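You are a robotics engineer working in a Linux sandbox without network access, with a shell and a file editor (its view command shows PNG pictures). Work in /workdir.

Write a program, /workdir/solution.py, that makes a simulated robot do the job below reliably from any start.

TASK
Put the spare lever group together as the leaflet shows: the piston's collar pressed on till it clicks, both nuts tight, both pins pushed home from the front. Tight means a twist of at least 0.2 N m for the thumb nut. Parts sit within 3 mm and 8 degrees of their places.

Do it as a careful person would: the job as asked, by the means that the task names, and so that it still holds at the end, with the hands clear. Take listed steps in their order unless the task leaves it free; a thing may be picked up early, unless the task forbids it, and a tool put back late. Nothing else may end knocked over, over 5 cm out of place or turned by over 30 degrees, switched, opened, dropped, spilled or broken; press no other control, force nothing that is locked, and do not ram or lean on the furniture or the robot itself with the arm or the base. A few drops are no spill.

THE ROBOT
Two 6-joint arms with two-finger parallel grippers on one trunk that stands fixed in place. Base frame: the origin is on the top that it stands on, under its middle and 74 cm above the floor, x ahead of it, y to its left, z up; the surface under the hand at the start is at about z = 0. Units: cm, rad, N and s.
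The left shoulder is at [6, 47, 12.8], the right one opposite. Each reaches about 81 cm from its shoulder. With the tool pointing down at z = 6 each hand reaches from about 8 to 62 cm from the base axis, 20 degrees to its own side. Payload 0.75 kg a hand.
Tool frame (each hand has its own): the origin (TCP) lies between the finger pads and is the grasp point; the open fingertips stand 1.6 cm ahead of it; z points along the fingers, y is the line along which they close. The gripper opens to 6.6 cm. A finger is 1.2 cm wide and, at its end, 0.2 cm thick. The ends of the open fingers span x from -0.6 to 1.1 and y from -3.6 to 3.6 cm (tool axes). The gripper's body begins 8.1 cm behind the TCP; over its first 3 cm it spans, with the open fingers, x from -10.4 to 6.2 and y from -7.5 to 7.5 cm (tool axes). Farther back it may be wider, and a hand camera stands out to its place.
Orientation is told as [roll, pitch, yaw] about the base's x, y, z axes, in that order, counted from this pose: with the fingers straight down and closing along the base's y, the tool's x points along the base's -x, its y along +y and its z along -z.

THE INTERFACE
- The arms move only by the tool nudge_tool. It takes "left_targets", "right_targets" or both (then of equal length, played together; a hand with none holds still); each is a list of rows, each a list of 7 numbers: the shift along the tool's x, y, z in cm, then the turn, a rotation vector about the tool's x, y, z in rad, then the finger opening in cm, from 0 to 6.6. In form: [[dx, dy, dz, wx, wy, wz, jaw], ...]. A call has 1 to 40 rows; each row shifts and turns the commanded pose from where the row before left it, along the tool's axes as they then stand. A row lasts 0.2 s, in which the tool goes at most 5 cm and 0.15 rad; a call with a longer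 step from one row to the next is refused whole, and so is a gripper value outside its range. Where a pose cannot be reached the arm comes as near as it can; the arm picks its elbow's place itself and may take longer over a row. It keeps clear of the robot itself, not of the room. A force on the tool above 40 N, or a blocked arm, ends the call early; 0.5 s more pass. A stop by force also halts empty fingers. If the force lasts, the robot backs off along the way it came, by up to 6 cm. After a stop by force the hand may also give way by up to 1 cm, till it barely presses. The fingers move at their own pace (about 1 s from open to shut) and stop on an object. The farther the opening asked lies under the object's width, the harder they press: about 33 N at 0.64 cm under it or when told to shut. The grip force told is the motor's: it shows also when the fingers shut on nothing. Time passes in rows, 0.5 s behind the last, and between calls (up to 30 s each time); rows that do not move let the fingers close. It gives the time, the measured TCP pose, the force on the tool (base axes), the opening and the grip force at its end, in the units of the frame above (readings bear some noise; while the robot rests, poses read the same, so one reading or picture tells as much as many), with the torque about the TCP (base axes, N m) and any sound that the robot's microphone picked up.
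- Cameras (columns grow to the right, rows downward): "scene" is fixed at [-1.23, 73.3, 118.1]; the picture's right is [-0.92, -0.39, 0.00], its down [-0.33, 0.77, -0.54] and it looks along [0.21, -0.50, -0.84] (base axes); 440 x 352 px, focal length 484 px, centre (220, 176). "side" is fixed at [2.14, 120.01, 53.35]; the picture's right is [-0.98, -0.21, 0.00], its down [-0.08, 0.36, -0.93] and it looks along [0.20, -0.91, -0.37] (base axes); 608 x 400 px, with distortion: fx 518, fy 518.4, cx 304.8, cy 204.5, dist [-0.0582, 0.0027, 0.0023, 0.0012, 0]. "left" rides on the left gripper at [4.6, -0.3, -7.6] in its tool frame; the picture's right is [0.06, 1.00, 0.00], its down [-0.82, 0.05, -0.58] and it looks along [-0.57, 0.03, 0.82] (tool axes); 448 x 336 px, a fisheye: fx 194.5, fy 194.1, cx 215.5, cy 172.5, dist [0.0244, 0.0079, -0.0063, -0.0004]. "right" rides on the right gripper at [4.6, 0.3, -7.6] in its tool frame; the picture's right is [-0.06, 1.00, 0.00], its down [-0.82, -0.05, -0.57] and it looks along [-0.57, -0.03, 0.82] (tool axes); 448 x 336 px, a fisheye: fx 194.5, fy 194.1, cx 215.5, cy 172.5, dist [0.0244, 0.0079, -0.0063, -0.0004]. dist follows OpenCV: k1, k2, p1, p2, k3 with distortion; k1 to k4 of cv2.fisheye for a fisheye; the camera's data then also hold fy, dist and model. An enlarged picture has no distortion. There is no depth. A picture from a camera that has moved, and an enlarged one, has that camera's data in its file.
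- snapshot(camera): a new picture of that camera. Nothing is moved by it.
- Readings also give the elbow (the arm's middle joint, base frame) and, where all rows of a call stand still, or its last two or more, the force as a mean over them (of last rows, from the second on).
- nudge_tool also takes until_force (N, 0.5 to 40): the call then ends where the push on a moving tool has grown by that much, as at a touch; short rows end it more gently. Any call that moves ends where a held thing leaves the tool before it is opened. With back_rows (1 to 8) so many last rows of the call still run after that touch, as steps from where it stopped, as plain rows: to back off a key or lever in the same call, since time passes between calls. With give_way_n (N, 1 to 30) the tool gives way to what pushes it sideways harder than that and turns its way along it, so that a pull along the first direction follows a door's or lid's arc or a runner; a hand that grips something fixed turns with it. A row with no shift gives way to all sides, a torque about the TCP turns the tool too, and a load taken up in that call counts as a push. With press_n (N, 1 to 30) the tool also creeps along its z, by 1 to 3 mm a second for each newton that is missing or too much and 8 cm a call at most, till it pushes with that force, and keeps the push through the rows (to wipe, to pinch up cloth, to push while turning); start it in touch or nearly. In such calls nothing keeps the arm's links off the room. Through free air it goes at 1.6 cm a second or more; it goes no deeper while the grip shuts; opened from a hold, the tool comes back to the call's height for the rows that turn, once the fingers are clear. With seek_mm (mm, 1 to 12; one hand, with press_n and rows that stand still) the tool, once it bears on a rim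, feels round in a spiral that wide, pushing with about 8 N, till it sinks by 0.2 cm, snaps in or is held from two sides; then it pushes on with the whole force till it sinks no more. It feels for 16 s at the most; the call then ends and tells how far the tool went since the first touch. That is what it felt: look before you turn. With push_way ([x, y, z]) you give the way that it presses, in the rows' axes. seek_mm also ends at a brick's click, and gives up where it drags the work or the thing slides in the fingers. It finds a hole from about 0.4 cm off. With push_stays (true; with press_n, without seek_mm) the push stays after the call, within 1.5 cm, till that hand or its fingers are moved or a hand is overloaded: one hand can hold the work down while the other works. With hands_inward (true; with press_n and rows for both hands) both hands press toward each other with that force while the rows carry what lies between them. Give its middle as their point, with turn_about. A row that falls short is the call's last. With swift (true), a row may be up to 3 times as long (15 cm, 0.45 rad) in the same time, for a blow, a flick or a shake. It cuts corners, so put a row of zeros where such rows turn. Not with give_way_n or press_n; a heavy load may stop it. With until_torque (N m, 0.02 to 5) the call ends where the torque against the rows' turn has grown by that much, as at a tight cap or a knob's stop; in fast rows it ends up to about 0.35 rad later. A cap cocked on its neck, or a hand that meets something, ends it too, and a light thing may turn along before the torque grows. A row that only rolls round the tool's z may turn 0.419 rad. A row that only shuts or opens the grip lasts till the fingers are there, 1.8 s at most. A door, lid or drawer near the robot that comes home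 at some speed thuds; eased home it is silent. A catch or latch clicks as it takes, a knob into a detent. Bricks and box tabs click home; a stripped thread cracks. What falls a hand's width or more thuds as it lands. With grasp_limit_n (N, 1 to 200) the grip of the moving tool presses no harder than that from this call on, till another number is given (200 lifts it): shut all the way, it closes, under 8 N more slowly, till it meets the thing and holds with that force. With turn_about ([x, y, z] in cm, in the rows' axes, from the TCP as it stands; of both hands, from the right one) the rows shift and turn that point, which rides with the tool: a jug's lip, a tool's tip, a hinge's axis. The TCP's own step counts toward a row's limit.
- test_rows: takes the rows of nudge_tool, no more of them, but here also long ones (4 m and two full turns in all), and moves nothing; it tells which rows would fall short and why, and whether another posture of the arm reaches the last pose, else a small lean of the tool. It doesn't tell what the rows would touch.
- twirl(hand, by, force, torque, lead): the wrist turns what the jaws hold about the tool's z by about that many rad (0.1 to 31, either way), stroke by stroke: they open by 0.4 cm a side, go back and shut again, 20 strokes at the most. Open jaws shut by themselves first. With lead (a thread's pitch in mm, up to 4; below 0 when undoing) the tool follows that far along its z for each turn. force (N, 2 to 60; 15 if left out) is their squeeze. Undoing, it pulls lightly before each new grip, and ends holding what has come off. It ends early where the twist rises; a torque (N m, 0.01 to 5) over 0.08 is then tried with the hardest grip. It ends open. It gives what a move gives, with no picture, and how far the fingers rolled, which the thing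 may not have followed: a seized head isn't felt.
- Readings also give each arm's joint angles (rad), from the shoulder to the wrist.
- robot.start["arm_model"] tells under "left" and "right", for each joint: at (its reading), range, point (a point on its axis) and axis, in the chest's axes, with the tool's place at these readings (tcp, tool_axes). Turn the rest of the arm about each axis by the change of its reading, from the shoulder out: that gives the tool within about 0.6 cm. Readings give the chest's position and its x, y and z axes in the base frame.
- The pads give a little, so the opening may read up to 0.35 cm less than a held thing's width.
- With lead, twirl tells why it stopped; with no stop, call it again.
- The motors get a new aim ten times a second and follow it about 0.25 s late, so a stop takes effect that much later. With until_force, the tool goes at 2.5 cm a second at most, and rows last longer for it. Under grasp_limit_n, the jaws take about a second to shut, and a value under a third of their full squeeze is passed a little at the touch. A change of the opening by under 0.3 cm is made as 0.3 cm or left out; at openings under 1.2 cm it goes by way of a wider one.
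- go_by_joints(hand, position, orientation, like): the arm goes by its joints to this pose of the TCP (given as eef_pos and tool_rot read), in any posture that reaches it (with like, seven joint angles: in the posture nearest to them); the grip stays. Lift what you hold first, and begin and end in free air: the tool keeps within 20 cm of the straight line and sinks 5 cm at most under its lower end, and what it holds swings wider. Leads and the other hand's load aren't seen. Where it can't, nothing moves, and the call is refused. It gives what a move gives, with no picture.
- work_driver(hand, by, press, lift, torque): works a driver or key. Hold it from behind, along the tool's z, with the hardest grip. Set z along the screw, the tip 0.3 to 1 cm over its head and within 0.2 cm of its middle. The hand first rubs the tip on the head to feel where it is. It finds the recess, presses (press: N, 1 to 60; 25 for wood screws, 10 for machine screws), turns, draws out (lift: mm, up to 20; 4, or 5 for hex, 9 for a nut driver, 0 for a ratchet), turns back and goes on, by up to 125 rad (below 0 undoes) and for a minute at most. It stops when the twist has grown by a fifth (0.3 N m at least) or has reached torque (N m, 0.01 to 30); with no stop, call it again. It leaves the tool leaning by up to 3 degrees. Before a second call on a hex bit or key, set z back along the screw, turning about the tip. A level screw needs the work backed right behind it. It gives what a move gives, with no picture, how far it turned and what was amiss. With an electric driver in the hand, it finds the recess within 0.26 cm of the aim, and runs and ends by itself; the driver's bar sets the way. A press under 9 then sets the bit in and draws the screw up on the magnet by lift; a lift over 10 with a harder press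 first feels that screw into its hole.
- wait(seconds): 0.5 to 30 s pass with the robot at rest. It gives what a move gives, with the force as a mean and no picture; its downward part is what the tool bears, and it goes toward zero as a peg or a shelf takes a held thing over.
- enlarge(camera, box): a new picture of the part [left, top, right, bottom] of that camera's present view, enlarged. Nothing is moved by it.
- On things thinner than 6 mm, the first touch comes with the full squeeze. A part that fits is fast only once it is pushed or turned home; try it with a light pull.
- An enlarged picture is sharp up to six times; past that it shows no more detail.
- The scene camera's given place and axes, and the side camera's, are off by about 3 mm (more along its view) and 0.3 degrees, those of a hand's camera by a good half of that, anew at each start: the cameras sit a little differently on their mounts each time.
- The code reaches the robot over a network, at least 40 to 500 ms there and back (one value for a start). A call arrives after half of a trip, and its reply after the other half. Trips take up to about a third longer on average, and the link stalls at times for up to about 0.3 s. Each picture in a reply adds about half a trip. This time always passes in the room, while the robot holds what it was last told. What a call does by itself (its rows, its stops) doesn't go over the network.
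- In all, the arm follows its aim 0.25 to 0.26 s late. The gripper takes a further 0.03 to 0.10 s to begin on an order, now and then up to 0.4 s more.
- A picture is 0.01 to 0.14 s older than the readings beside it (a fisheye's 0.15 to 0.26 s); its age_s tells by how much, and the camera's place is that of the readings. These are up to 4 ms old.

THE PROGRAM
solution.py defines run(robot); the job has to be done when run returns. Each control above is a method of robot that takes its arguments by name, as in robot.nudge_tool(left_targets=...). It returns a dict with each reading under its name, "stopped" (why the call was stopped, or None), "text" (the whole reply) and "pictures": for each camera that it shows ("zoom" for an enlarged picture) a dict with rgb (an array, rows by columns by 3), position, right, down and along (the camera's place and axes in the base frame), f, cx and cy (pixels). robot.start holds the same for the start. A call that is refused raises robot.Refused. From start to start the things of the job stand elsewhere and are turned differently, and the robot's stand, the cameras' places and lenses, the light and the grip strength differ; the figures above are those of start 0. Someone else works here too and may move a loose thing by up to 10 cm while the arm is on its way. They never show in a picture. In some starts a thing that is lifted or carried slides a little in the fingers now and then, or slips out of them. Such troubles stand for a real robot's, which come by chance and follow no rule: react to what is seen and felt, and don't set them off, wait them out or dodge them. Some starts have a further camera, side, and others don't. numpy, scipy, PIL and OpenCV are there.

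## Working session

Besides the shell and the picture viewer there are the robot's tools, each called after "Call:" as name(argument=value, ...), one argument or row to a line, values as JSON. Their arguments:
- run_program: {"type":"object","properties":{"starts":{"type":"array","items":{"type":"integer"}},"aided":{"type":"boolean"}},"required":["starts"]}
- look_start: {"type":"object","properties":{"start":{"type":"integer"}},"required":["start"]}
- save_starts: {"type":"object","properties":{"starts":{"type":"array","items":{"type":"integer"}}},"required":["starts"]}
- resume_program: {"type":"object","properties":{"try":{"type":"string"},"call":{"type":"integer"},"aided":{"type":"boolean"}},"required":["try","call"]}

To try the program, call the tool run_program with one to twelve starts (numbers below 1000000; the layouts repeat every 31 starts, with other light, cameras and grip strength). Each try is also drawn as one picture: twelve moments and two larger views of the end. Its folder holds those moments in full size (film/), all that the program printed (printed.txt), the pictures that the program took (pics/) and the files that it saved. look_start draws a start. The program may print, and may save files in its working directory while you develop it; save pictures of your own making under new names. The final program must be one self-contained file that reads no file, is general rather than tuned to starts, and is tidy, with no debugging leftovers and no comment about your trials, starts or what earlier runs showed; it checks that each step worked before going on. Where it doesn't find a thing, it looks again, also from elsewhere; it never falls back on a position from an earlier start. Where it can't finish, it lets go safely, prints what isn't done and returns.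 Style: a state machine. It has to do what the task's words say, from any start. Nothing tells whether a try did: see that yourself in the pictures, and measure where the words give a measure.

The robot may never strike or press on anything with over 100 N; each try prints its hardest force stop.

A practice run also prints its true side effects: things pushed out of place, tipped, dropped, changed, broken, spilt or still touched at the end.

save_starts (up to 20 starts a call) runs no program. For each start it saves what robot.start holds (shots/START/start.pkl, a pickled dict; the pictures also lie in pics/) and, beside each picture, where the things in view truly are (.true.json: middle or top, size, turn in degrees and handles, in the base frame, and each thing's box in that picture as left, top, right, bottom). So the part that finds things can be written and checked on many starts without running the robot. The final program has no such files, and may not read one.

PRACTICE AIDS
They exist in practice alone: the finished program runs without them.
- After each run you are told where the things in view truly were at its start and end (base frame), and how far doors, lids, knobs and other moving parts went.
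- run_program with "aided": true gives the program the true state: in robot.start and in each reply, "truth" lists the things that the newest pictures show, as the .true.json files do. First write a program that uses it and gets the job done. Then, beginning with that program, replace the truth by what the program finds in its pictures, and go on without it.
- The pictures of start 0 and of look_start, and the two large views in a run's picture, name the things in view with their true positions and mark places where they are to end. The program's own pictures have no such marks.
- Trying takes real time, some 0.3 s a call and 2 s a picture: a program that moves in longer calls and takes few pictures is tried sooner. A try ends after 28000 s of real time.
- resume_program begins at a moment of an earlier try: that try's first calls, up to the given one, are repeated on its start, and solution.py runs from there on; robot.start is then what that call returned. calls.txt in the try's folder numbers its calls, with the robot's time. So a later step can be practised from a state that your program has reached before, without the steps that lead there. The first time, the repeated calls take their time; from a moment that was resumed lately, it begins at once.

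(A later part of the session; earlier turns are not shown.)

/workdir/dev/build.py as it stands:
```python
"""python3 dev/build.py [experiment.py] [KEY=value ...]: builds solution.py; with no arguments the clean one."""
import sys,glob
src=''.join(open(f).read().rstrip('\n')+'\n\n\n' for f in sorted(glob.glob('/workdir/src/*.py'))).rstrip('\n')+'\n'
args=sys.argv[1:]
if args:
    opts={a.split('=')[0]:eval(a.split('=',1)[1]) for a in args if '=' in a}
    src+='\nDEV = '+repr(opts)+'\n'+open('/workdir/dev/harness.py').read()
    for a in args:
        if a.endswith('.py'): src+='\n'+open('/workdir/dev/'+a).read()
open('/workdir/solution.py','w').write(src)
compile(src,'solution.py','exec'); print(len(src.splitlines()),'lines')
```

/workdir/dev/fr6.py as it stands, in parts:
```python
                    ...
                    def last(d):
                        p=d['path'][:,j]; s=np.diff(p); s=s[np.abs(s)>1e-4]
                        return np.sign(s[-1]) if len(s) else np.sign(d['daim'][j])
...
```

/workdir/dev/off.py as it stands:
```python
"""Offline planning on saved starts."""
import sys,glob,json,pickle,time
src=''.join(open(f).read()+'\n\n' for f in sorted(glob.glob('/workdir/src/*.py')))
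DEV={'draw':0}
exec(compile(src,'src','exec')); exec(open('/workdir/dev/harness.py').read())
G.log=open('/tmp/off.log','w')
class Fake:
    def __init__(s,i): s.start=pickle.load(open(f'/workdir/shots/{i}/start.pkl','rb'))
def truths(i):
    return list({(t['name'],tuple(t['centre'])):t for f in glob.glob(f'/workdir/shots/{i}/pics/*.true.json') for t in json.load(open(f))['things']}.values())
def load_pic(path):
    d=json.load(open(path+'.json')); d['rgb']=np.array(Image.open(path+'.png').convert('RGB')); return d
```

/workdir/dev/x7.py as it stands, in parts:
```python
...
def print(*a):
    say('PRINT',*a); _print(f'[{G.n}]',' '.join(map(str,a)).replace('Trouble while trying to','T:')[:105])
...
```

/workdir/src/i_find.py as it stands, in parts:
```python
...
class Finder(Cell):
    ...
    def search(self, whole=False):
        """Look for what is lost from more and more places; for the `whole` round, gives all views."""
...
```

Call:
resume_program(
  try="056_start116",
  call=566,
  aided=true,
)

```text
start 116: the program ran to its end; ended at 1638 s after 299 calls; force stops 0; side effects: none; picture: runs/057_start116/film.png
truly, at the start (base frame, cm): spare group head middle [35.9, -0.6, 7.9], turned -84.0 degrees; cylinder liner middle [49.5, -5.7, 3.2], turned -84.0 degrees; piston middle [45.9, 28.4, 6.4], turned -107.0 degrees; piston seal middle [28.1, 30.2, 0.4], turned -98.0 degrees; piston seal middle [19.8, 4.3, 0.4], turned 119.0 degrees; spacer ring middle [48.8, 4.2, 0.4], turned -83.0 degrees; cylinder cover middle [29.5, -24.6, 2.3], turned -104.0 degrees; hand lever middle [39.0, -33.8, 3.9], turned -104.0 degrees; cross pin middle [29.9, -34.5, 3.4], turned -104.0 degrees; cross pin middle [28.7, -39.3, 3.4], turned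 -104.0 degrees; piston collar middle [33.4, 18.5, 0.8], turned -104.0 degrees; thumb nut middle [22.4, -30.8, 1.6], turned -18.0 degrees; thumb nut middle [19.0, -37.4, 1.6], turned -104.0 degrees; parts board middle [30.3, -31.5, 2.4], turned -104.0 degrees; lever group leaflet middle [64.2, -6.6, 13.3], turned -90.0 degrees; mill crank middle [41.6, 39.2, 16.3], turned -90.0 degrees
truly, at the end (base frame, cm): spare group head middle [35.9, -0.6, 7.9], turned -84.0 degrees; cylinder liner middle [35.5, 3.3, 6.4], turned -76.0 degrees; piston middle [35.5, 3.3, 9.4], turned 97.0 degrees; piston seal middle [35.5, 3.3, 4.2], turned 38.0 degrees; piston seal middle [35.4, 3.3, 5.8], turned -38.0 degrees; spacer ring middle [35.5, 3.3, 5.0], turned -127.0 degrees; cylinder cover middle [35.4, 3.3, 10.1], turned 96.0 degrees; hand lever middle [36.2, -2.1, 14.8], turned -83.0 degrees; cross pin middle [34.5, 8.0, 14.8], turned 73.0 degrees; cross pin middle [35.1, 3.2, 14.8], turned -80.0 degrees; piston collar middle [35.5, 3.3, 7.1], turned -127.0 degrees; thumb nut middle [30.9, 2.8, 11.4], turned -82.0 degrees; thumb nut middle [40.0, 3.8, 11.4], turned 44.0 degrees; crank nut middle [41.6, 43.4, 16.3], turned -90.0 degrees; mill crank middle [41.6, 39.2, 16.3], turned -90.0 degrees; mill hopper middle [41.6, 43.4, 11.5], turned -90.0 degrees
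[865] The lever group is put together.
calls 865 t 1638.3 real 877 cpu 29
```

```bash
cd /workdir; cat > dev/nuts.py <<'E'
import glob,re,sys
for f in sorted(sum((glob.glob(f'runs/{a}*/log.txt') for a in sys.argv[1:]),[])):
    state='';out=[];last=None
    for l in open(f,errors='ignore'):
        m=re.search(r'STATE (\w+) \| ([^|]*)\|',l)
        if m:
            state=m.group(2).strip()
            if 'tighten' in state: out.append('|')
        if 'tighten' not in state: continue
        m=re.search(r'settled across ([\d.]+) along (-?[\d.]+)',l)
        if m: last=(float(m.group(1)),float(m.group(2)))
        if "grasp_limit_n" in l and last: out.append('%d/%d'%(round(last[0]*10),round(last[1]*10)))
        if 'until_torque' in l and 'stopped' in l: out.append('S')
        m=re.search(r'^\s*\d+\s+[\d.]+\s{1,3}-> ([\d.]+)',l)
        if m and float(m.group(1))>0.2 and out and 'S' in out[-3:]: out.append('T'+m.group(1))
    print(f.split('/')[1],' '.join(out))
E
python3 dev/nuts.py 057; grep -a -n "draw_out" -A14 runs/057_start116/log.txt | grep -a "see pin\|parts board" | cut -c1-190
```

```text
057_start116 | 0/-1 1/-2 0/0 1/0 0/0 1/-1 S 0/-1 T0.31 | 0/-1 1/-1 1/2 0/0 0/0 1/2 S 0/2 0/2 S 0/1 T0.37
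316- 746 1452.8      see parts board OK score 0.77 n 452 chi 0.6 off [-0.15  0.01 -0.04] [-0.   0.1  0.1] sd 0.50 err [ 0.43  0.41 -0.01] tilt 0.1/0 yaw -103.4/-104.0 cpu 0.6
317- 746 1452.8      see pin OK score 0.66 n 76 chi 1.4 off [ 0.03 -0.01 -0.  ] [ 2.9 -0.2  0.8] sd 0.16 err [ 0.43  0.28 -0.16] tilt 87.5/92 yaw -42.9/-104.0 cpu 0.0
322- 749 1456.7      see parts board OK score 0.81 n 448 chi 0.7 off [-0.03  0.01 -0.04] [0.  0.  0.1] sd 0.50 err [ 0.42  0.36 -0.01] tilt 0.1/0 yaw -103.5/-104.0 cpu 0.5
323- 749 1456.7      see pin OK score 0.69 n 90 chi 1.2 off [-0.   -0.02  0.04] [ 0.1  0.1 -1.2] sd 0.14 err [ 0.43  0.3  -0.14] tilt 87.9/91 yaw -42.9/-103.0 cpu 0.0
410- 796 1530.3      see parts board OK score 0.79 n 313 chi 1.4 off [-0.02 -0.04 -0.03] [ 0.1 -0.1  0.1] sd 0.50 err [ 0.38  0.25 -0.02] tilt 0.1/0 yaw -103.5/-104.0 cpu 0.6
411- 796 1530.3      see pin OK score 0.67 n 76 chi 0.3 off [0.01 0.02 0.02] [ 0.2  0.  -0.6] sd 0.16 err [ 0.47  0.23 -0.14] tilt 90.1/90 yaw -43.9/-104.0 cpu 0.0
416- 799 1534.3      see parts board OK score 0.82 n 306 chi 0.4 off [-0.02  0.    0.01] [ 0. -0. -0.] sd 0.50 err [ 0.38  0.26 -0.02] tilt 0.1/0 yaw -103.5/-104.0 cpu 0.5
417- 799 1534.3      see pin OK score 0.73 n 92 chi 0.1 off [ 0.01 -0.01  0.01] [ 0.  -0.   0.2] sd 0.14 err [ 0.53  0.2  -0.15] tilt 90.2/90 yaw -44.6/-105.0 cpu 0.0
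```

```bash
cd /workdir; python3 dev/build.py x7.py tries=5
```

```text
2927 lines
```

Call:
run_program(
  starts=[127,132,136,141,148,150,151,130,138,149,146,147],
  aided=true,
)

```text
start 127: the program ran to its end; ended at 1379 s after 818 calls; force stops 0; side effects: none; picture: runs/058_start127/film.png
truly, at the start (base frame, cm): spare group head middle [36.1, -8.2, 7.9], turned -179.0 degrees; cylinder liner middle [37.7, 19.5, 3.2], turned 19.0 degrees; piston middle [47.2, 18.3, 6.4], turned -106.0 degrees; piston seal middle [18.4, 26.0, 0.4], turned -177.0 degrees; piston seal middle [25.3, 3.7, 0.4], turned -72.0 degrees; spacer ring middle [45.9, 10.0, 0.4], turned -158.0 degrees; cylinder cover middle [27.8, -27.5, 2.3], turned -93.0 degrees; hand lever middle [39.0, -34.7, 3.9], turned -93.0 degrees; cross pin middle [30.2, -37.1, 3.4], turned -93.0 degrees; cross pin middle [30.0, -42.1, 3.4], turned -93.0 degrees; piston collar middle [38.9, 2.8, 0.8], turned -80.0 degrees; thumb nut middle [20.4, -36.2, 1.6], turned -93.0 degrees; thumb nut middle [19.3, -43.9, 1.6], turned -27.0 degrees; crank nut middle [41.6, 43.4, 16.3], turned -90.0 degrees; mill crank middle [41.6, 39.2, 16.3], turned -90.0 degrees; mill hopper middle [41.6, 43.4, 11.5], turned -90.0 degrees
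truly, at the end (base frame, cm): spare group head middle [36.1, -8.2, 7.9], turned -179.0 degrees; cylinder liner middle [40.1, -8.1, 6.4], turned -112.0 degrees; piston middle [40.1, -8.1, 9.4], turned -179.0 degrees; piston seal middle [40.1, -8.1, 5.8], turned 91.0 degrees; piston seal middle [40.1, -8.1, 4.2], turned -102.0 degrees; spacer ring middle [40.1, -8.1, 5.0], turned 132.0 degrees; cylinder cover middle [40.1, -8.1, 10.1], turned -179.0 degrees; hand lever middle [34.6, -8.3, 14.8], turned -179.0 degrees; cross pin middle [44.9, -7.6, 14.8], turned -4.0 degrees; cross pin middle [40.0, -7.7, 14.8], turned -68.0 degrees; piston collar middle [40.1, -8.1, 7.1], turned 4.0 degrees; thumb nut middle [40.0, -3.6, 11.4], turned 16.0 degrees; thumb nut middle [40.2, -12.8, 11.4], turned -48.0 degrees; crank nut middle [41.6, 43.4, 16.3], turned -90.0 degrees; mill crank middle [41.6, 39.2, 16.3], turned -90.0 degrees; mill hopper middle [41.6, 43.4, 11.5], turned -90.0 degrees
[818] The lever group is put together.
calls 818 t 1378.5 real 1136 cpu 95

start 132: the program ran to its end; ended at 1282 s after 805 calls; force stops 0; side effects: none; picture: runs/058_start132/film.png
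truly, at the start (base frame, cm): spare group head middle [31.2, -7.7, 7.9], turned -160.0 degrees; cylinder liner middle [23.8, 7.9, 3.2], turned -17.0 degrees; piston middle [44.5, 10.3, 6.4], turned 38.0 degrees; piston seal middle [27.3, 19.4, 0.4], turned -98.0 degrees; piston seal middle [23.2, 28.7, 0.4], turned -137.0 degrees; spacer ring middle [45.8, 28.9, 0.4], turned 135.0 degrees; cylinder cover middle [31.4, -28.0, 2.3], turned -94.0 degrees; hand lever middle [42.4, -35.3, 3.9], turned -94.0 degrees; cross pin middle [33.6, -37.7, 3.4], turned -94.0 degrees; cross pin middle [33.3, -42.6, 3.4], turned -94.0 degrees; piston collar middle [32.5, 12.3, 0.8], turned -111.0 degrees; thumb nut middle [23.8, -36.5, 1.6], turned -94.0 degrees; thumb nut middle [23.4, -42.5, 1.6], turned -94.0 degrees; crank nut middle [41.6, 43.4, 16.3], turned -90.0 degrees; mill crank middle [41.6, 39.2, 16.3], turned -90.0 degrees; mill hopper middle [41.6, 43.4, 11.5], turned -90.0 degrees
truly, at the end (base frame, cm): spare group head middle [31.2, -7.7, 7.9], turned -160.0 degrees; cylinder liner middle [34.9, -6.3, 6.4], turned -24.0 degrees; piston middle [34.9, -6.3, 9.4], turned 21.0 degrees; piston seal middle [34.9, -6.3, 5.8], turned 87.0 degrees; piston seal middle [34.9, -6.3, 4.2], turned 43.0 degrees; spacer ring middle [34.9, -6.3, 5.0], turned 16.0 degrees; cylinder cover middle [34.8, -6.3, 10.1], turned -160.0 degrees; hand lever middle [29.8, -8.2, 14.8], turned -159.0 degrees; cross pin middle [39.2, -4.2, 14.8], turned -150.0 degrees; cross pin middle [34.7, -5.9, 14.8], turned -150.0 degrees; piston collar middle [34.9, -6.3, 7.1], turned -142.0 degrees; thumb nut middle [33.3, -2.0, 11.4], turned -117.0 degrees; thumb nut middle [36.5, -10.6, 11.4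], turned -24.0 degrees; crank nut middle [41.6, 43.4, 16.3], turned -90.0 degrees; mill crank middle [41.6, 39.2, 16.3], turned -90.0 degrees; mill hopper middle [41.6, 43.4, 11.5], turned -90.0 degrees
[805] The lever group is put together.
calls 805 t 1281.9 real 1167 cpu 115

start 136: the program ran to its end; ended at 1463 s after 920 calls; force stops 0; side effects: none; picture: runs/058_start136/film.png
truly, at the start (base frame, cm): spare group head middle [39.3, 6.4, 7.9], turned -74.0 degrees; cylinder liner middle [29.7, 23.5, 3.2], turned 173.0 degrees; piston middle [46.1, 31.8, 6.4], turned -139.0 degrees; piston seal middle [29.0, 37.8, 0.4], turned 118.0 degrees; piston seal middle [9.7, 15.1, 0.4], turned 73.0 degrees; spacer ring middle [24.2, 12.1, 0.4], turned -131.0 degrees; cylinder cover middle [28.6, -12.9, 2.3], turned -91.0 degrees; hand lever middle [40.0, -19.7, 3.9], turned -91.0 degrees; cross pin middle [31.4, -22.5, 3.4], turned -91.0 degrees; cross pin middle [31.3, -27.5, 3.4], turned -91.0 degrees; piston collar middle [40.7, 24.2, 0.8], turned -97.0 degrees; thumb nut middle [20.0, -21.4, 1.6], turned 146.0 degrees; thumb nut middle [21.4, -27.8, 1.6], turned -91.0 degrees; parts board middle [31.0, -19.5, 2.4], turned -91.0 degrees; lever group leaflet middle [62.0, 0.4, 13.3], turned -85.0 degrees; mill crank middle [41.6, 49.2, 16.3], turned -90.0 degrees
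truly, at the end (base frame, cm): spare group head middle [39.3, 6.4, 7.9], turned -74.0 degrees; cylinder liner middle [38.2, 10.2, 6.4], turned 149.0 degrees; piston middle [38.2, 10.2, 9.4], turned 106.0 degrees; piston seal middle [38.2, 10.2, 5.8], turned 84.0 degrees; piston seal middle [38.2, 10.2, 4.2], turned 38.0 degrees; spacer ring middle [38.2, 10.2, 5.0], turned -119.0 degrees; cylinder cover middle [38.2, 10.2, 10.1], turned -75.0 degrees; hand lever middle [39.7, 5.0, 14.8], turned -74.0 degrees; cross pin middle [36.5, 14.7, 14.8], turned -71.0 degrees; cross pin middle [37.8, 10.1, 14.8], turned -70.0 degrees; piston collar middle [38.2, 10.2, 7.1], turned -91.0 degrees; thumb nut middle [42.6, 11.5, 11.4], turned -137.0 degrees; thumb nut middle [33.7, 9.0, 11.4], turned -63.0 degrees; mill crank middle [41.6, 49.2, 16.3], turned -90.0 degrees; crank nut middle [41.6, 53.4, 16.3], turned -90.0 degrees; mill hopper middle [41.6, 53.4, 11.5], turned -90.0 degrees
[920] The lever group is put together.
calls 920 t 1462.7 real 1155 cpu 105

start 141: the program ran to its end; ended at 1795 s after 912 calls; force stops 0; side effects: none; picture: runs/058_start141/film.png
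truly, at the start (base frame, cm): spare group head middle [22.6, 3.9, 7.9], turned 92.0 degrees; cylinder liner middle [41.3, 14.6, 3.2], turned -15.0 degrees; piston middle [43.5, 29.8, 6.4], turned -131.0 degrees; piston seal middle [4.6, 12.2, 0.4], turned 91.0 degrees; piston seal middle [12.6, 32.6, 0.4], turned -155.0 degrees; spacer ring middle [22.5, 19.1, 0.4], turned -83.0 degrees; cylinder cover middle [21.5, -19.0, 2.3], turned -87.0 degrees; hand lever middle [33.4, -24.9, 3.9], turned -87.0 degrees; cross pin middle [24.9, -28.3, 3.4], turned -87.0 degrees; cross pin middle [25.2, -33.3, 3.4], turned -87.0 degrees; piston collar middle [30.6, 21.3, 0.8], turned -120.0 degrees; thumb nut middle [15.0, -28.4, 1.6], turned -87.0 degrees; thumb nut middle [15.6, -36.2, 1.6], turned 148.0 degrees; crank nut middle [36.6, 48.4, 16.3], turned -90.0 degrees; mill crank middle [36.6, 44.2, 16.3], turned -90.0 degrees; mill hopper middle [36.6, 48.4, 11.5], turned -90.0 degrees
truly, at the end (base frame, cm): spare group head middle [22.6, 3.9, 7.9], turned 92.0 degrees; cylinder liner middle [22.8, -0.1, 6.4], turned -27.0 degrees; piston middle [22.7, 0.0, 9.4], turned 91.0 degrees; piston seal middle [22.8, -0.1, 4.2], turned -164.0 degrees; cylinder cover middle [22.8, 0.0, 10.1], turned -88.0 degrees; hand lever middle [22.5, 5.3, 14.8], turned 92.0 degrees; cross pin middle [23.3, -4.8, 14.8], turned 91.0 degrees; cross pin middle [23.2, 0.0, 14.8], turned 91.0 degrees; piston collar middle [22.7, 0.0, 7.1], turned -152.0 degrees; thumb nut middle [27.4, 0.1, 11.4], turned 129.0 degrees; thumb nut middle [18.2, -0.3, 11.4], turned 95.0 degrees; crank nut middle [36.6, 48.4, 16.3], turned -90.0 degrees; mill crank middle [36.6, 44.2, 16.3], turned -90.0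 degrees; mill hopper middle [36.6, 48.4, 11.5], turned -90.0 degrees; ring burr middle [36.6, 48.4, 8.0], turned -90.0 degrees; cone burr middle [36.6, 48.4, 8.6], turned -90.0 degrees
[912] The lever group is put together.
calls 912 t 1795.0 real 1323 cpu 120

start 148: the program ran to its end; ended at 1508 s after 910 calls; force stops 0; side effects: none; picture: runs/058_start148/film.png
truly, at the start (base frame, cm): spare group head middle [34.7, -3.8, 7.9], turned -90.0 degrees; cylinder liner middle [46.8, -2.1, 3.2], turned -136.0 degrees; piston middle [48.5, 20.4, 6.4], turned -105.0 degrees; piston seal middle [46.8, 7.7, 0.4], turned -82.0 degrees; piston seal middle [19.0, -8.4, 0.4], turned -43.0 degrees; spacer ring middle [30.5, 23.7, 0.4], turned 90.0 degrees; cylinder cover middle [29.0, -24.5, 2.3], turned -96.0 degrees; hand lever middle [39.8, -32.1, 3.9], turned -96.0 degrees; cross pin middle [30.9, -34.2, 3.4], turned -96.0 degrees; cross pin middle [30.5, -39.2, 3.4], turned -96.0 degrees; piston collar middle [40.6, 18.2, 0.8], turned -119.0 degrees; thumb nut middle [21.2, -32.7, 1.6], turned -96.0 degrees; thumb nut middle [20.6, -38.7, 1.6], turned -96.0 degrees; crank nut middle [41.6, 43.4, 16.3], turned -90.0 degrees; mill hopper middle [41.6, 43.4, 11.5], turned -90.0 degrees; mill crank middle [41.6, 39.2, 16.3], turned -90.0 degrees
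truly, at the end (base frame, cm): spare group head middle [34.7, -3.8, 7.9], turned -90.0 degrees; cylinder liner middle [34.7, 0.2, 6.4], turned -121.0 degrees; piston middle [34.7, 0.2, 9.4], turned -90.0 degrees; piston seal middle [34.7, 0.2, 5.8], turned -115.0 degrees; piston seal middle [34.7, 0.2, 4.2], turned -47.0 degrees; spacer ring middle [34.7, 0.1, 5.0], turned -133.0 degrees; cylinder cover middle [34.7, 0.1, 10.1], turned -90.0 degrees; hand lever middle [34.7, -5.3, 14.8], turned -90.0 degrees; cross pin middle [34.3, 4.9, 14.8], turned -87.0 degrees; cross pin middle [34.3, 0.1, 14.8], turned -87.0 degrees; piston collar middle [34.7, 0.2, 7.1], turned -151.0 degrees; thumb nut middle [30.1, 0.2, 11.4], turned -167.0 degrees; thumb nut middle [39.3, 0.2, 11.4], turned 113.0 degrees; crank nut middle [41.6, 43.4, 16.3], turned -90.0 degrees; mill crank middle [41.6, 39.2, 16.3], turned -90.0 degrees; mill hopper middle [41.6, 43.4, 11.5], turned -90.0 degrees
[93] T: put the liner in: the liner is not where it was
[910] The lever group is put together.
calls 910 t 1507.4 real 1242 cpu 104

start 150: the program ran to its end; ended at 1817 s after 908 calls; force stops 0; side effects: none; picture: runs/058_start150/film.png
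truly, at the start (base frame, cm): spare group head middle [30.5, 3.4, 7.9], turned -97.0 degrees; cylinder liner middle [40.3, 21.3, 3.2], turned -108.0 degrees; piston middle [43.4, 34.2, 6.4], turned 19.0 degrees; piston seal middle [14.7, 12.0, 0.4], turned 95.0 degrees; piston seal middle [13.2, 26.6, 0.4], turned -2.0 degrees; spacer ring middle [26.4, 35.5, 0.4], turned -110.0 degrees; cylinder cover middle [27.0, -18.6, 2.3], turned -90.0 degrees; hand lever middle [38.5, -25.2, 3.9], turned -90.0 degrees; cross pin middle [29.9, -28.1, 3.4], turned -90.0 degrees; cross pin middle [29.9, -33.1, 3.4], turned -90.0 degrees; piston collar middle [24.8, 23.4, 0.8], turned -59.0 degrees; thumb nut middle [20.0, -27.6, 1.6], turned -90.0 degrees; thumb nut middle [20.0, -33.6, 1.6], turned -90.0 degrees; mill crank middle [36.6, 49.2, 16.3], turned -90.0 degrees; crank nut middle [36.6, 53.4, 16.3], turned -90.0 degrees; mill hopper middle [36.6, 53.4, 11.5], turned -90.0 degrees
truly, at the end (base frame, cm): spare group head middle [30.5, 3.4, 7.9], turned -97.0 degrees; cylinder liner middle [31.0, 7.3, 6.4], turned -85.0 degrees; piston middle [31.0, 7.3, 9.4], turned -97.0 degrees; piston seal middle [31.0, 7.3, 5.8], turned -137.0 degrees; piston seal middle [31.0, 7.3, 4.2], turned 7.0 degrees; spacer ring middle [31.0, 7.2, 5.0], turned -142.0 degrees; cylinder cover middle [31.0, 7.3, 10.1], turned 83.0 degrees; hand lever middle [30.4, 1.9, 14.8], turned -97.0 degrees; cross pin middle [31.2, 12.1, 14.8], turned -89.0 degrees; cross pin middle [30.6, 7.3, 14.8], turned -94.0 degrees; piston collar middle [31.0, 7.3, 7.1], turned -66.0 degrees; thumb nut middle [26.4, 7.9, 11.4], turned 132.0 degrees; thumb nut middle [35.6, 6.8, 11.4], turned 91.0 degrees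; mill crank middle [36.6, 49.2, 16.3], turned -90.0 degrees; crank nut middle [36.6, 53.4, 16.3], turned -90.0 degrees; mill hopper middle [36.6, 53.4, 11.5], turned -90.0 degrees
[338] T: put the cover on: the right arm stopped in row 5 (right hand): the held thing left the tool; the comma
[513] T: start a thumb nut: the thumb nut is not where it was
[908] The lever group is put together.
calls 908 t 1817.2 real 1326 cpu 129

start 151: the program ran to its end; ended at 1276 s after 732 calls; force stops 0; side effects: none; picture: runs/058_start151/film.png
truly, at the start (base frame, cm): spare group head middle [27.1, -0.5, 7.9], turned 177.0 degrees; cylinder liner middle [41.5, 16.3, 3.2], turned 63.0 degrees; piston middle [42.5, 25.5, 6.4], turned -111.0 degrees; piston seal middle [23.5, 39.1, 0.4], turned -142.0 degrees; piston seal middle [16.3, 16.6, 0.4], turned -166.0 degrees; spacer ring middle [30.7, 26.1, 0.4], turned 108.0 degrees; cylinder cover middle [25.3, -17.4, 2.3], turned -88.0 degrees; hand lever middle [37.0, -23.6, 3.9], turned -88.0 degrees; cross pin middle [28.4, -26.8, 3.4], turned -88.0 degrees; cross pin middle [28.6, -31.8, 3.4], turned -88.0 degrees; piston collar middle [30.9, 12.6, 0.8], turned 46.0 degrees; thumb nut middle [19.6, -25.1, 1.6], turned 177.0 degrees; thumb nut middle [20.0, -34.3, 1.6], turned -102.0 degrees; lever group leaflet middle [59.2, 3.4, 13.3], turned -90.0 degrees; parts board middle [28.0, -23.8, 2.4], turned -88.0 degrees; mill crank middle [36.6, 49.2, 16.3], turned -90.0 degrees
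truly, at the end (base frame, cm): spare group head middle [27.1, -0.5, 7.9], turned 177.0 degrees; piston middle [31.1, -0.6, 9.4], turned 177.0 degrees; cylinder cover middle [31.0, -0.6, 10.1], turned 177.0 degrees; hand lever middle [25.6, -0.4, 14.8], turned 177.0 degrees; cross pin middle [27.8, 12.2, 0.7], turned 47.0 degrees; cross pin middle [28.6, -31.8, 3.4], turned -88.0 degrees; thumb nut middle [31.3, 3.9, 11.4], turned 157.0 degrees; thumb nut middle [30.8, -5.3, 11.4], turned -84.0 degrees; mill crank middle [36.6, 49.2, 16.3], turned -90.0 degrees; crank nut middle [36.6, 53.4, 16.3], turned -90.0 degrees; mill hopper middle [36.6, 53.4, 11.5], turned -90.0 degrees; ring burr middle [36.6, 53.4, 8.0], turned -90.0 degrees; cone burr middle [36.6, 53.4, 8.6], turned -90.0 degrees; worn cone burr middle [22.6, 46.4, 2.0], turned -90.0 degrees; coffee mill middle [36.6, 53.4, 8.2], turned -90.0 degrees; scrap tray middle [21.6, 60.4, 1.0], turned -90.0 degrees
[713] T: put a pin in: the pin is not where it was
[729] T: put a pin in: no grip for the pin
[729] T: put a pin in: no grip for the pin
[729] T: put a pin in: no grip for the pin
[729] T: put a pin in: no grip for the pin
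[732] Not done: put a pin in; put a pin in; push a pin home; push a pin home
calls 732 t 1276.3 real 1107 cpu 143

start 130: the program ran to its end; ended at 1375 s after 858 calls; force stops 0; side effects: none; picture: runs/058_start130/film.png
truly, at the start (base frame, cm): spare group head middle [23.3, -0.9, 7.9], turned -154.0 degrees; cylinder liner middle [38.3, 18.1, 3.2], turned 11.0 degrees; piston middle [42.7, 27.5, 6.4], turned -118.0 degrees; piston seal middle [15.1, 18.6, 0.4], turned 135.0 degrees; piston seal middle [41.1, -0.8, 0.4], turned 45.0 degrees; spacer ring middle [25.9, 31.8, 0.4], turned 49.0 degrees; cylinder cover middle [22.0, -18.7, 2.3], turned -96.0 degrees; hand lever middle [32.8, -26.4, 3.9], turned -96.0 degrees; cross pin middle [23.9, -28.4, 3.4], turned -96.0 degrees; cross pin middle [23.4, -33.4, 3.4], turned -96.0 degrees; piston collar middle [25.2, 15.9, 0.8], turned -120.0 degrees; thumb nut middle [14.2, -26.9, 1.6], turned -96.0 degrees; thumb nut middle [13.6, -32.9, 1.6], turned -96.0 degrees; crank nut middle [36.6, 48.4, 16.3], turned -90.0 degrees; mill crank middle [36.6, 44.2, 16.3], turned -90.0 degrees; mill hopper middle [36.6, 48.4, 11.5], turned -90.0 degrees
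truly, at the end (base frame, cm): spare group head middle [23.3, -0.9, 7.9], turned -154.0 degrees; cylinder liner middle [26.9, 0.8, 6.4], turned -141.0 degrees; piston middle [26.9, 0.8, 9.4], turned -154.0 degrees; piston seal middle [26.9, 0.8, 4.2], turned -149.0 degrees; piston seal middle [26.9, 0.8, 5.8], turned 15.0 degrees; spacer ring middle [26.9, 0.8, 5.0], turned -121.0 degrees; cylinder cover middle [26.9, 0.8, 10.1], turned -155.0 degrees; hand lever middle [21.1, -2.1, 14.8], turned -154.0 degrees; cross pin middle [30.1, 2.8, 14.8], turned -144.0 degrees; cross pin middle [25.8, 0.7, 14.8], turned -151.0 degrees; piston collar middle [26.9, 0.8, 7.1], turned -63.0 degrees; thumb nut middle [25.0, 5.0, 11.4], turned -134.0 degrees; thumb nut middle [28.9, -3.3, 11.4], turned 170.0 degrees; crank nut middle [36.6, 48.4, 16.3], turned -90.0 degrees; mill crank middle [36.6, 44.2, 16.3], turned -90.0 degrees; mill hopper middle [36.6, 48.4, 11.5], turned -90.0 degrees
[858] The lever group is put together.
calls 858 t 1375.0 real 1112 cpu 94

start 138: the program ran to its end; ended at 1392 s after 838 calls; force stops 0; side effects: none; picture: runs/058_start138/film.png
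truly, at the start (base frame, cm): spare group head middle [26.9, -8.4, 7.9], turned 7.0 degrees; cylinder liner middle [41.6, 5.4, 3.2], turned -69.0 degrees; piston middle [34.1, 23.3, 6.4], turned -94.0 degrees; piston seal middle [14.0, 16.2, 0.4], turned 80.0 degrees; piston seal middle [36.1, 15.5, 0.4], turned 126.0 degrees; spacer ring middle [46.5, -4.4, 0.4], turned -24.0 degrees; cylinder cover middle [27.6, -29.9, 2.3], turned -68.0 degrees; hand lever middle [40.7, -31.7, 3.9], turned -68.0 degrees; cross pin middle [33.9, -37.6, 3.4], turned -68.0 degrees; cross pin middle [35.8, -42.2, 3.4], turned -68.0 degrees; piston collar middle [45.0, 15.2, 0.8], turned -96.0 degrees; thumb nut middle [23.8, -39.6, 1.6], turned 154.0 degrees; thumb nut middle [26.8, -46.5, 1.6], turned -68.0 degrees; crank nut middle [41.6, 43.4, 16.3], turned -90.0 degrees; mill crank middle [41.6, 39.2, 16.3], turned -90.0 degrees; mill hopper middle [41.6, 43.4, 11.5], turned -90.0 degrees
truly, at the end (base frame, cm): spare group head middle [26.9, -8.4, 7.9], turned 7.0 degrees; cylinder liner middle [23.0, -8.8, 6.4], turned 4.0 degrees; piston middle [23.0, -8.9, 9.4], turned -173.0 degrees; piston seal middle [23.0, -8.9, 5.8], turned -109.0 degrees; piston seal middle [23.0, -8.8, 4.2], turned -61.0 degrees; cylinder cover middle [23.0, -8.9, 10.1], turned 7.0 degrees; hand lever middle [28.4, -8.1, 14.8], turned 8.0 degrees; cross pin middle [18.3, -9.9, 14.8], turned 11.0 degrees; cross pin middle [23.1, -9.3, 14.8], turned 6.0 degrees; piston collar middle [23.0, -8.9, 7.1], turned -105.0 degrees; thumb nut middle [22.4, -4.3, 11.4], turned 171.0 degrees; thumb nut middle [23.5, -13.5, 11.4], turned -74.0 degrees; crank nut middle [41.6, 43.4, 16.3], turned -90.0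 degrees; mill crank middle [41.6, 39.2, 16.3], turned -90.0 degrees; mill hopper middle [41.6, 43.4, 11.5], turned -90.0 degrees; ring burr middle [41.6, 43.4, 8.0], turned -90.0 degrees
[749] T: put a pin in: the right arm fell short
[757] T: put a pin in: the right arm fell short
[838] The lever group is put together.
calls 838 t 1392.3 real 1148 cpu 92

start 149: the program ran to its end; ended at 1877 s after 1261 calls; force stops 0; side effects: none; picture: runs/058_start149/film.png
truly, at the start (base frame, cm): spare group head middle [46.1, 2.4, 7.9], turned 91.0 degrees; cylinder liner middle [30.1, -3.8, 3.2], turned 19.0 degrees; piston middle [45.8, 25.0, 6.4], turned -109.0 degrees; piston seal middle [23.2, 25.9, 0.4], turned 177.0 degrees; piston seal middle [20.9, 3.6, 0.4], turned 124.0 degrees; spacer ring middle [43.3, 17.8, 0.4], turned 10.0 degrees; cylinder cover middle [24.6, -28.6, 2.3], turned -60.0 degrees; hand lever middle [37.9, -28.6, 3.9], turned -60.0 degrees; cross pin middle [31.8, -35.4, 3.4], turned -60.0 degrees; cross pin middle [34.3, -39.7, 3.4], turned -60.0 degrees; piston collar middle [34.4, 13.0, 0.8], turned 103.0 degrees; thumb nut middle [23.0, -39.9, 1.6], turned -60.0 degrees; thumb nut middle [26.0, -45.1, 1.6], turned -60.0 degrees; crank nut middle [41.6, 43.4, 16.3], turned -90.0 degrees; mill crank middle [41.6, 39.2, 16.3], turned -90.0 degrees; mill hopper middle [41.6, 43.4, 11.5], turned -90.0 degrees
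truly, at the end (base frame, cm): spare group head middle [44.3, -0.3, 7.9], turned 78.0 degrees; cylinder liner middle [43.4, -4.1, 6.4], turned 12.0 degrees; piston middle [43.5, -4.1, 9.4], turned 78.0 degrees; piston seal middle [43.5, -4.1, 5.8], turned 69.0 degrees; spacer ring middle [43.5, -4.1, 5.0], turned -32.0 degrees; cylinder cover middle [43.5, -4.1, 10.1], turned 78.0 degrees; hand lever middle [44.6, 1.1, 14.8], turned 78.0 degrees; cross pin middle [42.9, -9.0, 14.8], turned 77.0 degrees; cross pin middle [43.9, -4.3, 14.8], turned -71.0 degrees; piston collar middle [43.5, -4.1, 7.1], turned 123.0 degrees; thumb nut middle [48.0, -5.1, 11.4], turned 65.0 degrees; thumb nut middle [38.9, -3.2, 11.4], turned -125.0 degrees; crank nut middle [41.6, 43.4, 16.3], turned -90.0 degrees; mill crank middle [41.6, 39.2, 16.3], turned -90.0 degrees; mill hopper middle [41.6, 43.4, 11.5], turned -90.0 degrees; ring burr middle [41.6, 43.4, 8.0], turned -90.0 degrees
[183] T: put the piston in: the right arm stopped in row 4 (right hand): the held thing left the tool; the comm
[235] T: put the piston in: no way to lift the piston
[242] T: put the piston in: the right arm stopped in row 9 (right hand): the held thing left the tool; the comm
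[351] T: put the first seal on: the seal is not seen in the liner
[445] T: put the spacer ring on: the spacer ring is not seen in the liner
[1152] T: put a pin in: no way to lift the pin
[1261] The lever group is put together.
calls 1261 t 1877.1 real 1492 cpu 142

start 146: the program ran to its end; ended at 1564 s after 874 calls; force stops 0; side effects: none; picture: runs/058_start146/film.png
truly, at the start (base frame, cm): spare group head middle [31.3, 3.5, 7.9], turned -77.0 degrees; cylinder liner middle [25.8, 39.2, 3.2], turned 75.0 degrees; piston middle [45.8, 25.6, 6.4], turned 4.0 degrees; piston seal middle [17.2, 14.6, 0.4], turned -129.0 degrees; piston seal middle [44.2, 14.6, 0.4], turned 74.0 degrees; spacer ring middle [26.0, 22.6, 0.4], turned 24.0 degrees; cylinder cover middle [31.1, -16.1, 2.3], turned -86.0 degrees; hand lever middle [43.1, -21.9, 3.9], turned -86.0 degrees; cross pin middle [34.7, -25.4, 3.4], turned -86.0 degrees; cross pin middle [35.1, -30.4, 3.4], turned -86.0 degrees; piston collar middle [35.9, 29.3, 0.8], turned -67.0 degrees; thumb nut middle [24.8, -25.6, 1.6], turned -86.0 degrees; thumb nut middle [25.3, -31.6, 1.6], turned -86.0 degrees; parts board middle [34.1, -22.4, 2.4], turned -86.0 degrees; lever group leaflet middle [62.5, 1.2, 13.3], turned -89.0 degrees; mill crank middle [41.6, 49.2, 16.3], turned -90.0 degrees
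truly, at the end (base frame, cm): spare group head middle [31.3, 3.5, 7.9], turned -77.0 degrees; cylinder liner middle [30.4, 7.4, 6.4], turned 40.0 degrees; piston middle [30.4, 7.4, 9.4], turned -77.0 degrees; piston seal middle [30.4, 7.4, 5.8], turned -94.0 degrees; piston seal middle [30.4, 7.4, 4.2], turned 126.0 degrees; spacer ring middle [30.4, 7.4, 5.0], turned 12.0 degrees; cylinder cover middle [30.3, 7.4, 10.1], turned 103.0 degrees; hand lever middle [31.6, 2.1, 14.8], turned -77.0 degrees; cross pin middle [28.9, 12.0, 14.8], turned -74.0 degrees; cross pin middle [30.0, 7.3, 14.8], turned -74.0 degrees; piston collar middle [30.4, 7.4, 7.1], turned -108.0 degrees; thumb nut middle [25.9, 6.4, 11.4], turned 140.0 degrees; thumb nut middle [34.9, 8.5, 11.4], turned -131.0 degrees; mill crank middle [41.6, 49.2, 16.3], turned -90.0 degrees; crank nut middle [41.6, 53.4, 16.3], turned -90.0 degrees; mill hopper middle [41.6, 53.4, 11.5], turned -90.0 degrees
[874] The lever group is put together.
calls 874 t 1564.2 real 1271 cpu 115

start 147: the program ran to its end; ended at 1536 s after 896 calls; force stops 0; side effects: none; picture: runs/058_start147/film.png
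truly, at the start (base frame, cm): spare group head middle [35.9, -0.6, 7.9], turned -84.0 degrees; cylinder liner middle [49.5, -5.7, 3.2], turned -84.0 degrees; piston middle [45.9, 28.4, 6.4], turned -107.0 degrees; piston seal middle [28.1, 30.2, 0.4], turned -98.0 degrees; piston seal middle [19.8, 4.3, 0.4], turned 119.0 degrees; spacer ring middle [48.8, 4.2, 0.4], turned -83.0 degrees; cylinder cover middle [29.5, -24.6, 2.3], turned -104.0 degrees; hand lever middle [39.0, -33.8, 3.9], turned -104.0 degrees; cross pin middle [29.9, -34.5, 3.4], turned -104.0 degrees; cross pin middle [28.7, -39.3, 3.4], turned -104.0 degrees; piston collar middle [33.4, 18.5, 0.8], turned -104.0 degrees; thumb nut middle [22.4, -30.8, 1.6], turned -18.0 degrees; thumb nut middle [19.0, -37.4, 1.6], turned -104.0 degrees; crank nut middle [41.6, 43.4, 16.3], turned -90.0 degrees; mill crank middle [41.6, 39.2, 16.3], turned -90.0 degrees; mill hopper middle [41.6, 43.4, 11.5], turned -90.0 degrees
truly, at the end (base frame, cm): spare group head middle [35.9, -0.6, 7.9], turned -84.0 degrees; cylinder liner middle [35.5, 3.3, 6.4], turned -79.0 degrees; piston middle [35.4, 3.3, 9.4], turned 96.0 degrees; piston seal middle [35.5, 3.3, 5.8], turned 37.0 degrees; piston seal middle [35.4, 3.3, 4.2], turned -39.0 degrees; spacer ring middle [35.5, 3.2, 5.0], turned -125.0 degrees; cylinder cover middle [35.4, 3.3, 10.1], turned 96.0 degrees; hand lever middle [36.1, -2.1, 14.8], turned -84.0 degrees; cross pin middle [34.5, 8.0, 14.8], turned -74.0 degrees; cross pin middle [35.0, 3.2, 14.8], turned -79.0 degrees; piston collar middle [35.4, 3.3, 7.1], turned -125.0 degrees; thumb nut middle [30.9, 2.8, 11.4], turned -50.0 degrees; thumb nut middle [40.0, 3.8, 11.4], turned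 133.0 degrees; crank nut middle [41.6, 43.4, 16.3], turned -90.0 degrees; mill crank middle [41.6, 39.2, 16.3], turned -90.0 degrees; mill hopper middle [41.6, 43.4, 11.5], turned -90.0 degrees
[340] T: put the cover on: the right arm stopped in row 8 (right hand): the held thing left the tool; the comma
[392] T: put the cover on: the left arm stopped in row 7 (left hand): the held thing left the tool; the command
[896] The lever group is put together.
calls 896 t 1535.7 real 1243 cpu 111
```

```bash
cd /workdir; cat dev/fin.py; python3 dev/fin.py 058_start130 058_start127; ls runs/058_start130 | head -30; grep -a -n "STATE" runs/058_start130/log.txt | tail -14
```

```text
"""final truth in the head's frame"""
exec(open('/workdir/dev/off.py').read())
for run in sys.argv[1:]:
    T={}
    for n,name,k,r in pickle.load(open(f'/workdir/runs/{run}/calls.pkl','rb')):
        L=truth_list(r)
        for nm in {t['name'] for t in L}:
            mine=[t for t in L if t['name']==nm]
            if len(mine)>=len(T.get(nm,[])): T[nm]=mine
    H=inv(true_pose(T['spare group head'][0]))
    print(run,*[f"{nm[-5:]} {carry(H,t['centre'])-c}" for nm,c in (('hand lever',(5.42,0,14.8)),('cross pin',(0,-.39,14.8)),('thumb nut',(0,0,11.4)),('piston collar',(0,0,7.0))) for t in T.get(nm,[])])
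058_start130 lever [1.08 0.11 0.  ] s pin [-3.73  0.05  0.  ] s pin [1.05 0.05 0.  ] b nut [-0.11 -4.56  0.  ] b nut [0.02 4.61 0.  ] ollar [0.02 0.05 0.1 ]
058_start127 lever [0.08 0.07 0.  ] s pin [-4.81 -0.06  0.  ] s pin [ 0.09 -0.04  0.  ] b nut [ 0.02 -4.53  0.  ] b nut [-0.02  4.67  0.  ] ollar [-0.   -0.03  0.1 ]
calls.pkl
calls.txt
ck_00.pkl
ck_01.pkl
ck_02.pkl
ck_03.pkl
ck_04.pkl
ck_05.pkl
ck_06.pkl
ck_07.pkl
ck_08.pkl
ck_09.pkl
ck_10.pkl
ck_11.pkl
ck_12.pkl
ck_13.pkl
ck_14.pkl
ck_15.pkl
ck_16.pkl
ck_17.pkl
ck_18.pkl
ck_19.pkl
ck_20.pkl
film
film.png
log.txt
pics
printed.txt
solution.py
v0003.jpg
1265: 596  963.1  STATE fasten | tighten a thumb nut | real 819 cpu 69
1341: 642 1060.8  STATE fasten | turn the piston rod into line | real 906 cpu 72
1369: 655 1084.9  STATE fetch | put the lever on | real 919 cpu 73
1398: 670 1102.5  STATE fit | put the lever on | real 930 cpu 75
1428: 683 1121.0  STATE check | put the lever on | real 942 cpu 76
1432: 684 1121.0  STATE fetch | put a pin in | real 944 cpu 76
1484: 712 1157.8  STATE fit | put a pin in | real 966 cpu 79
1583: 767 1226.0  STATE check | put a pin in | real 1025 cpu 84
1587: 768 1226.0  STATE fetch | put a pin in | real 1027 cpu 84
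1638: 795 1260.4  STATE fit | put a pin in | real 1048 cpu 88
1669: 809 1280.9  STATE check | put a pin in | real 1064 cpu 89
1673: 810 1280.9  STATE fasten | push a pin home | real 1066 cpu 89
1714: 831 1322.8  STATE fasten | push a pin home | real 1086 cpu 92
1758: 856 1367.1  STATE finish | push a pin home | real 1109 cpu 94
```

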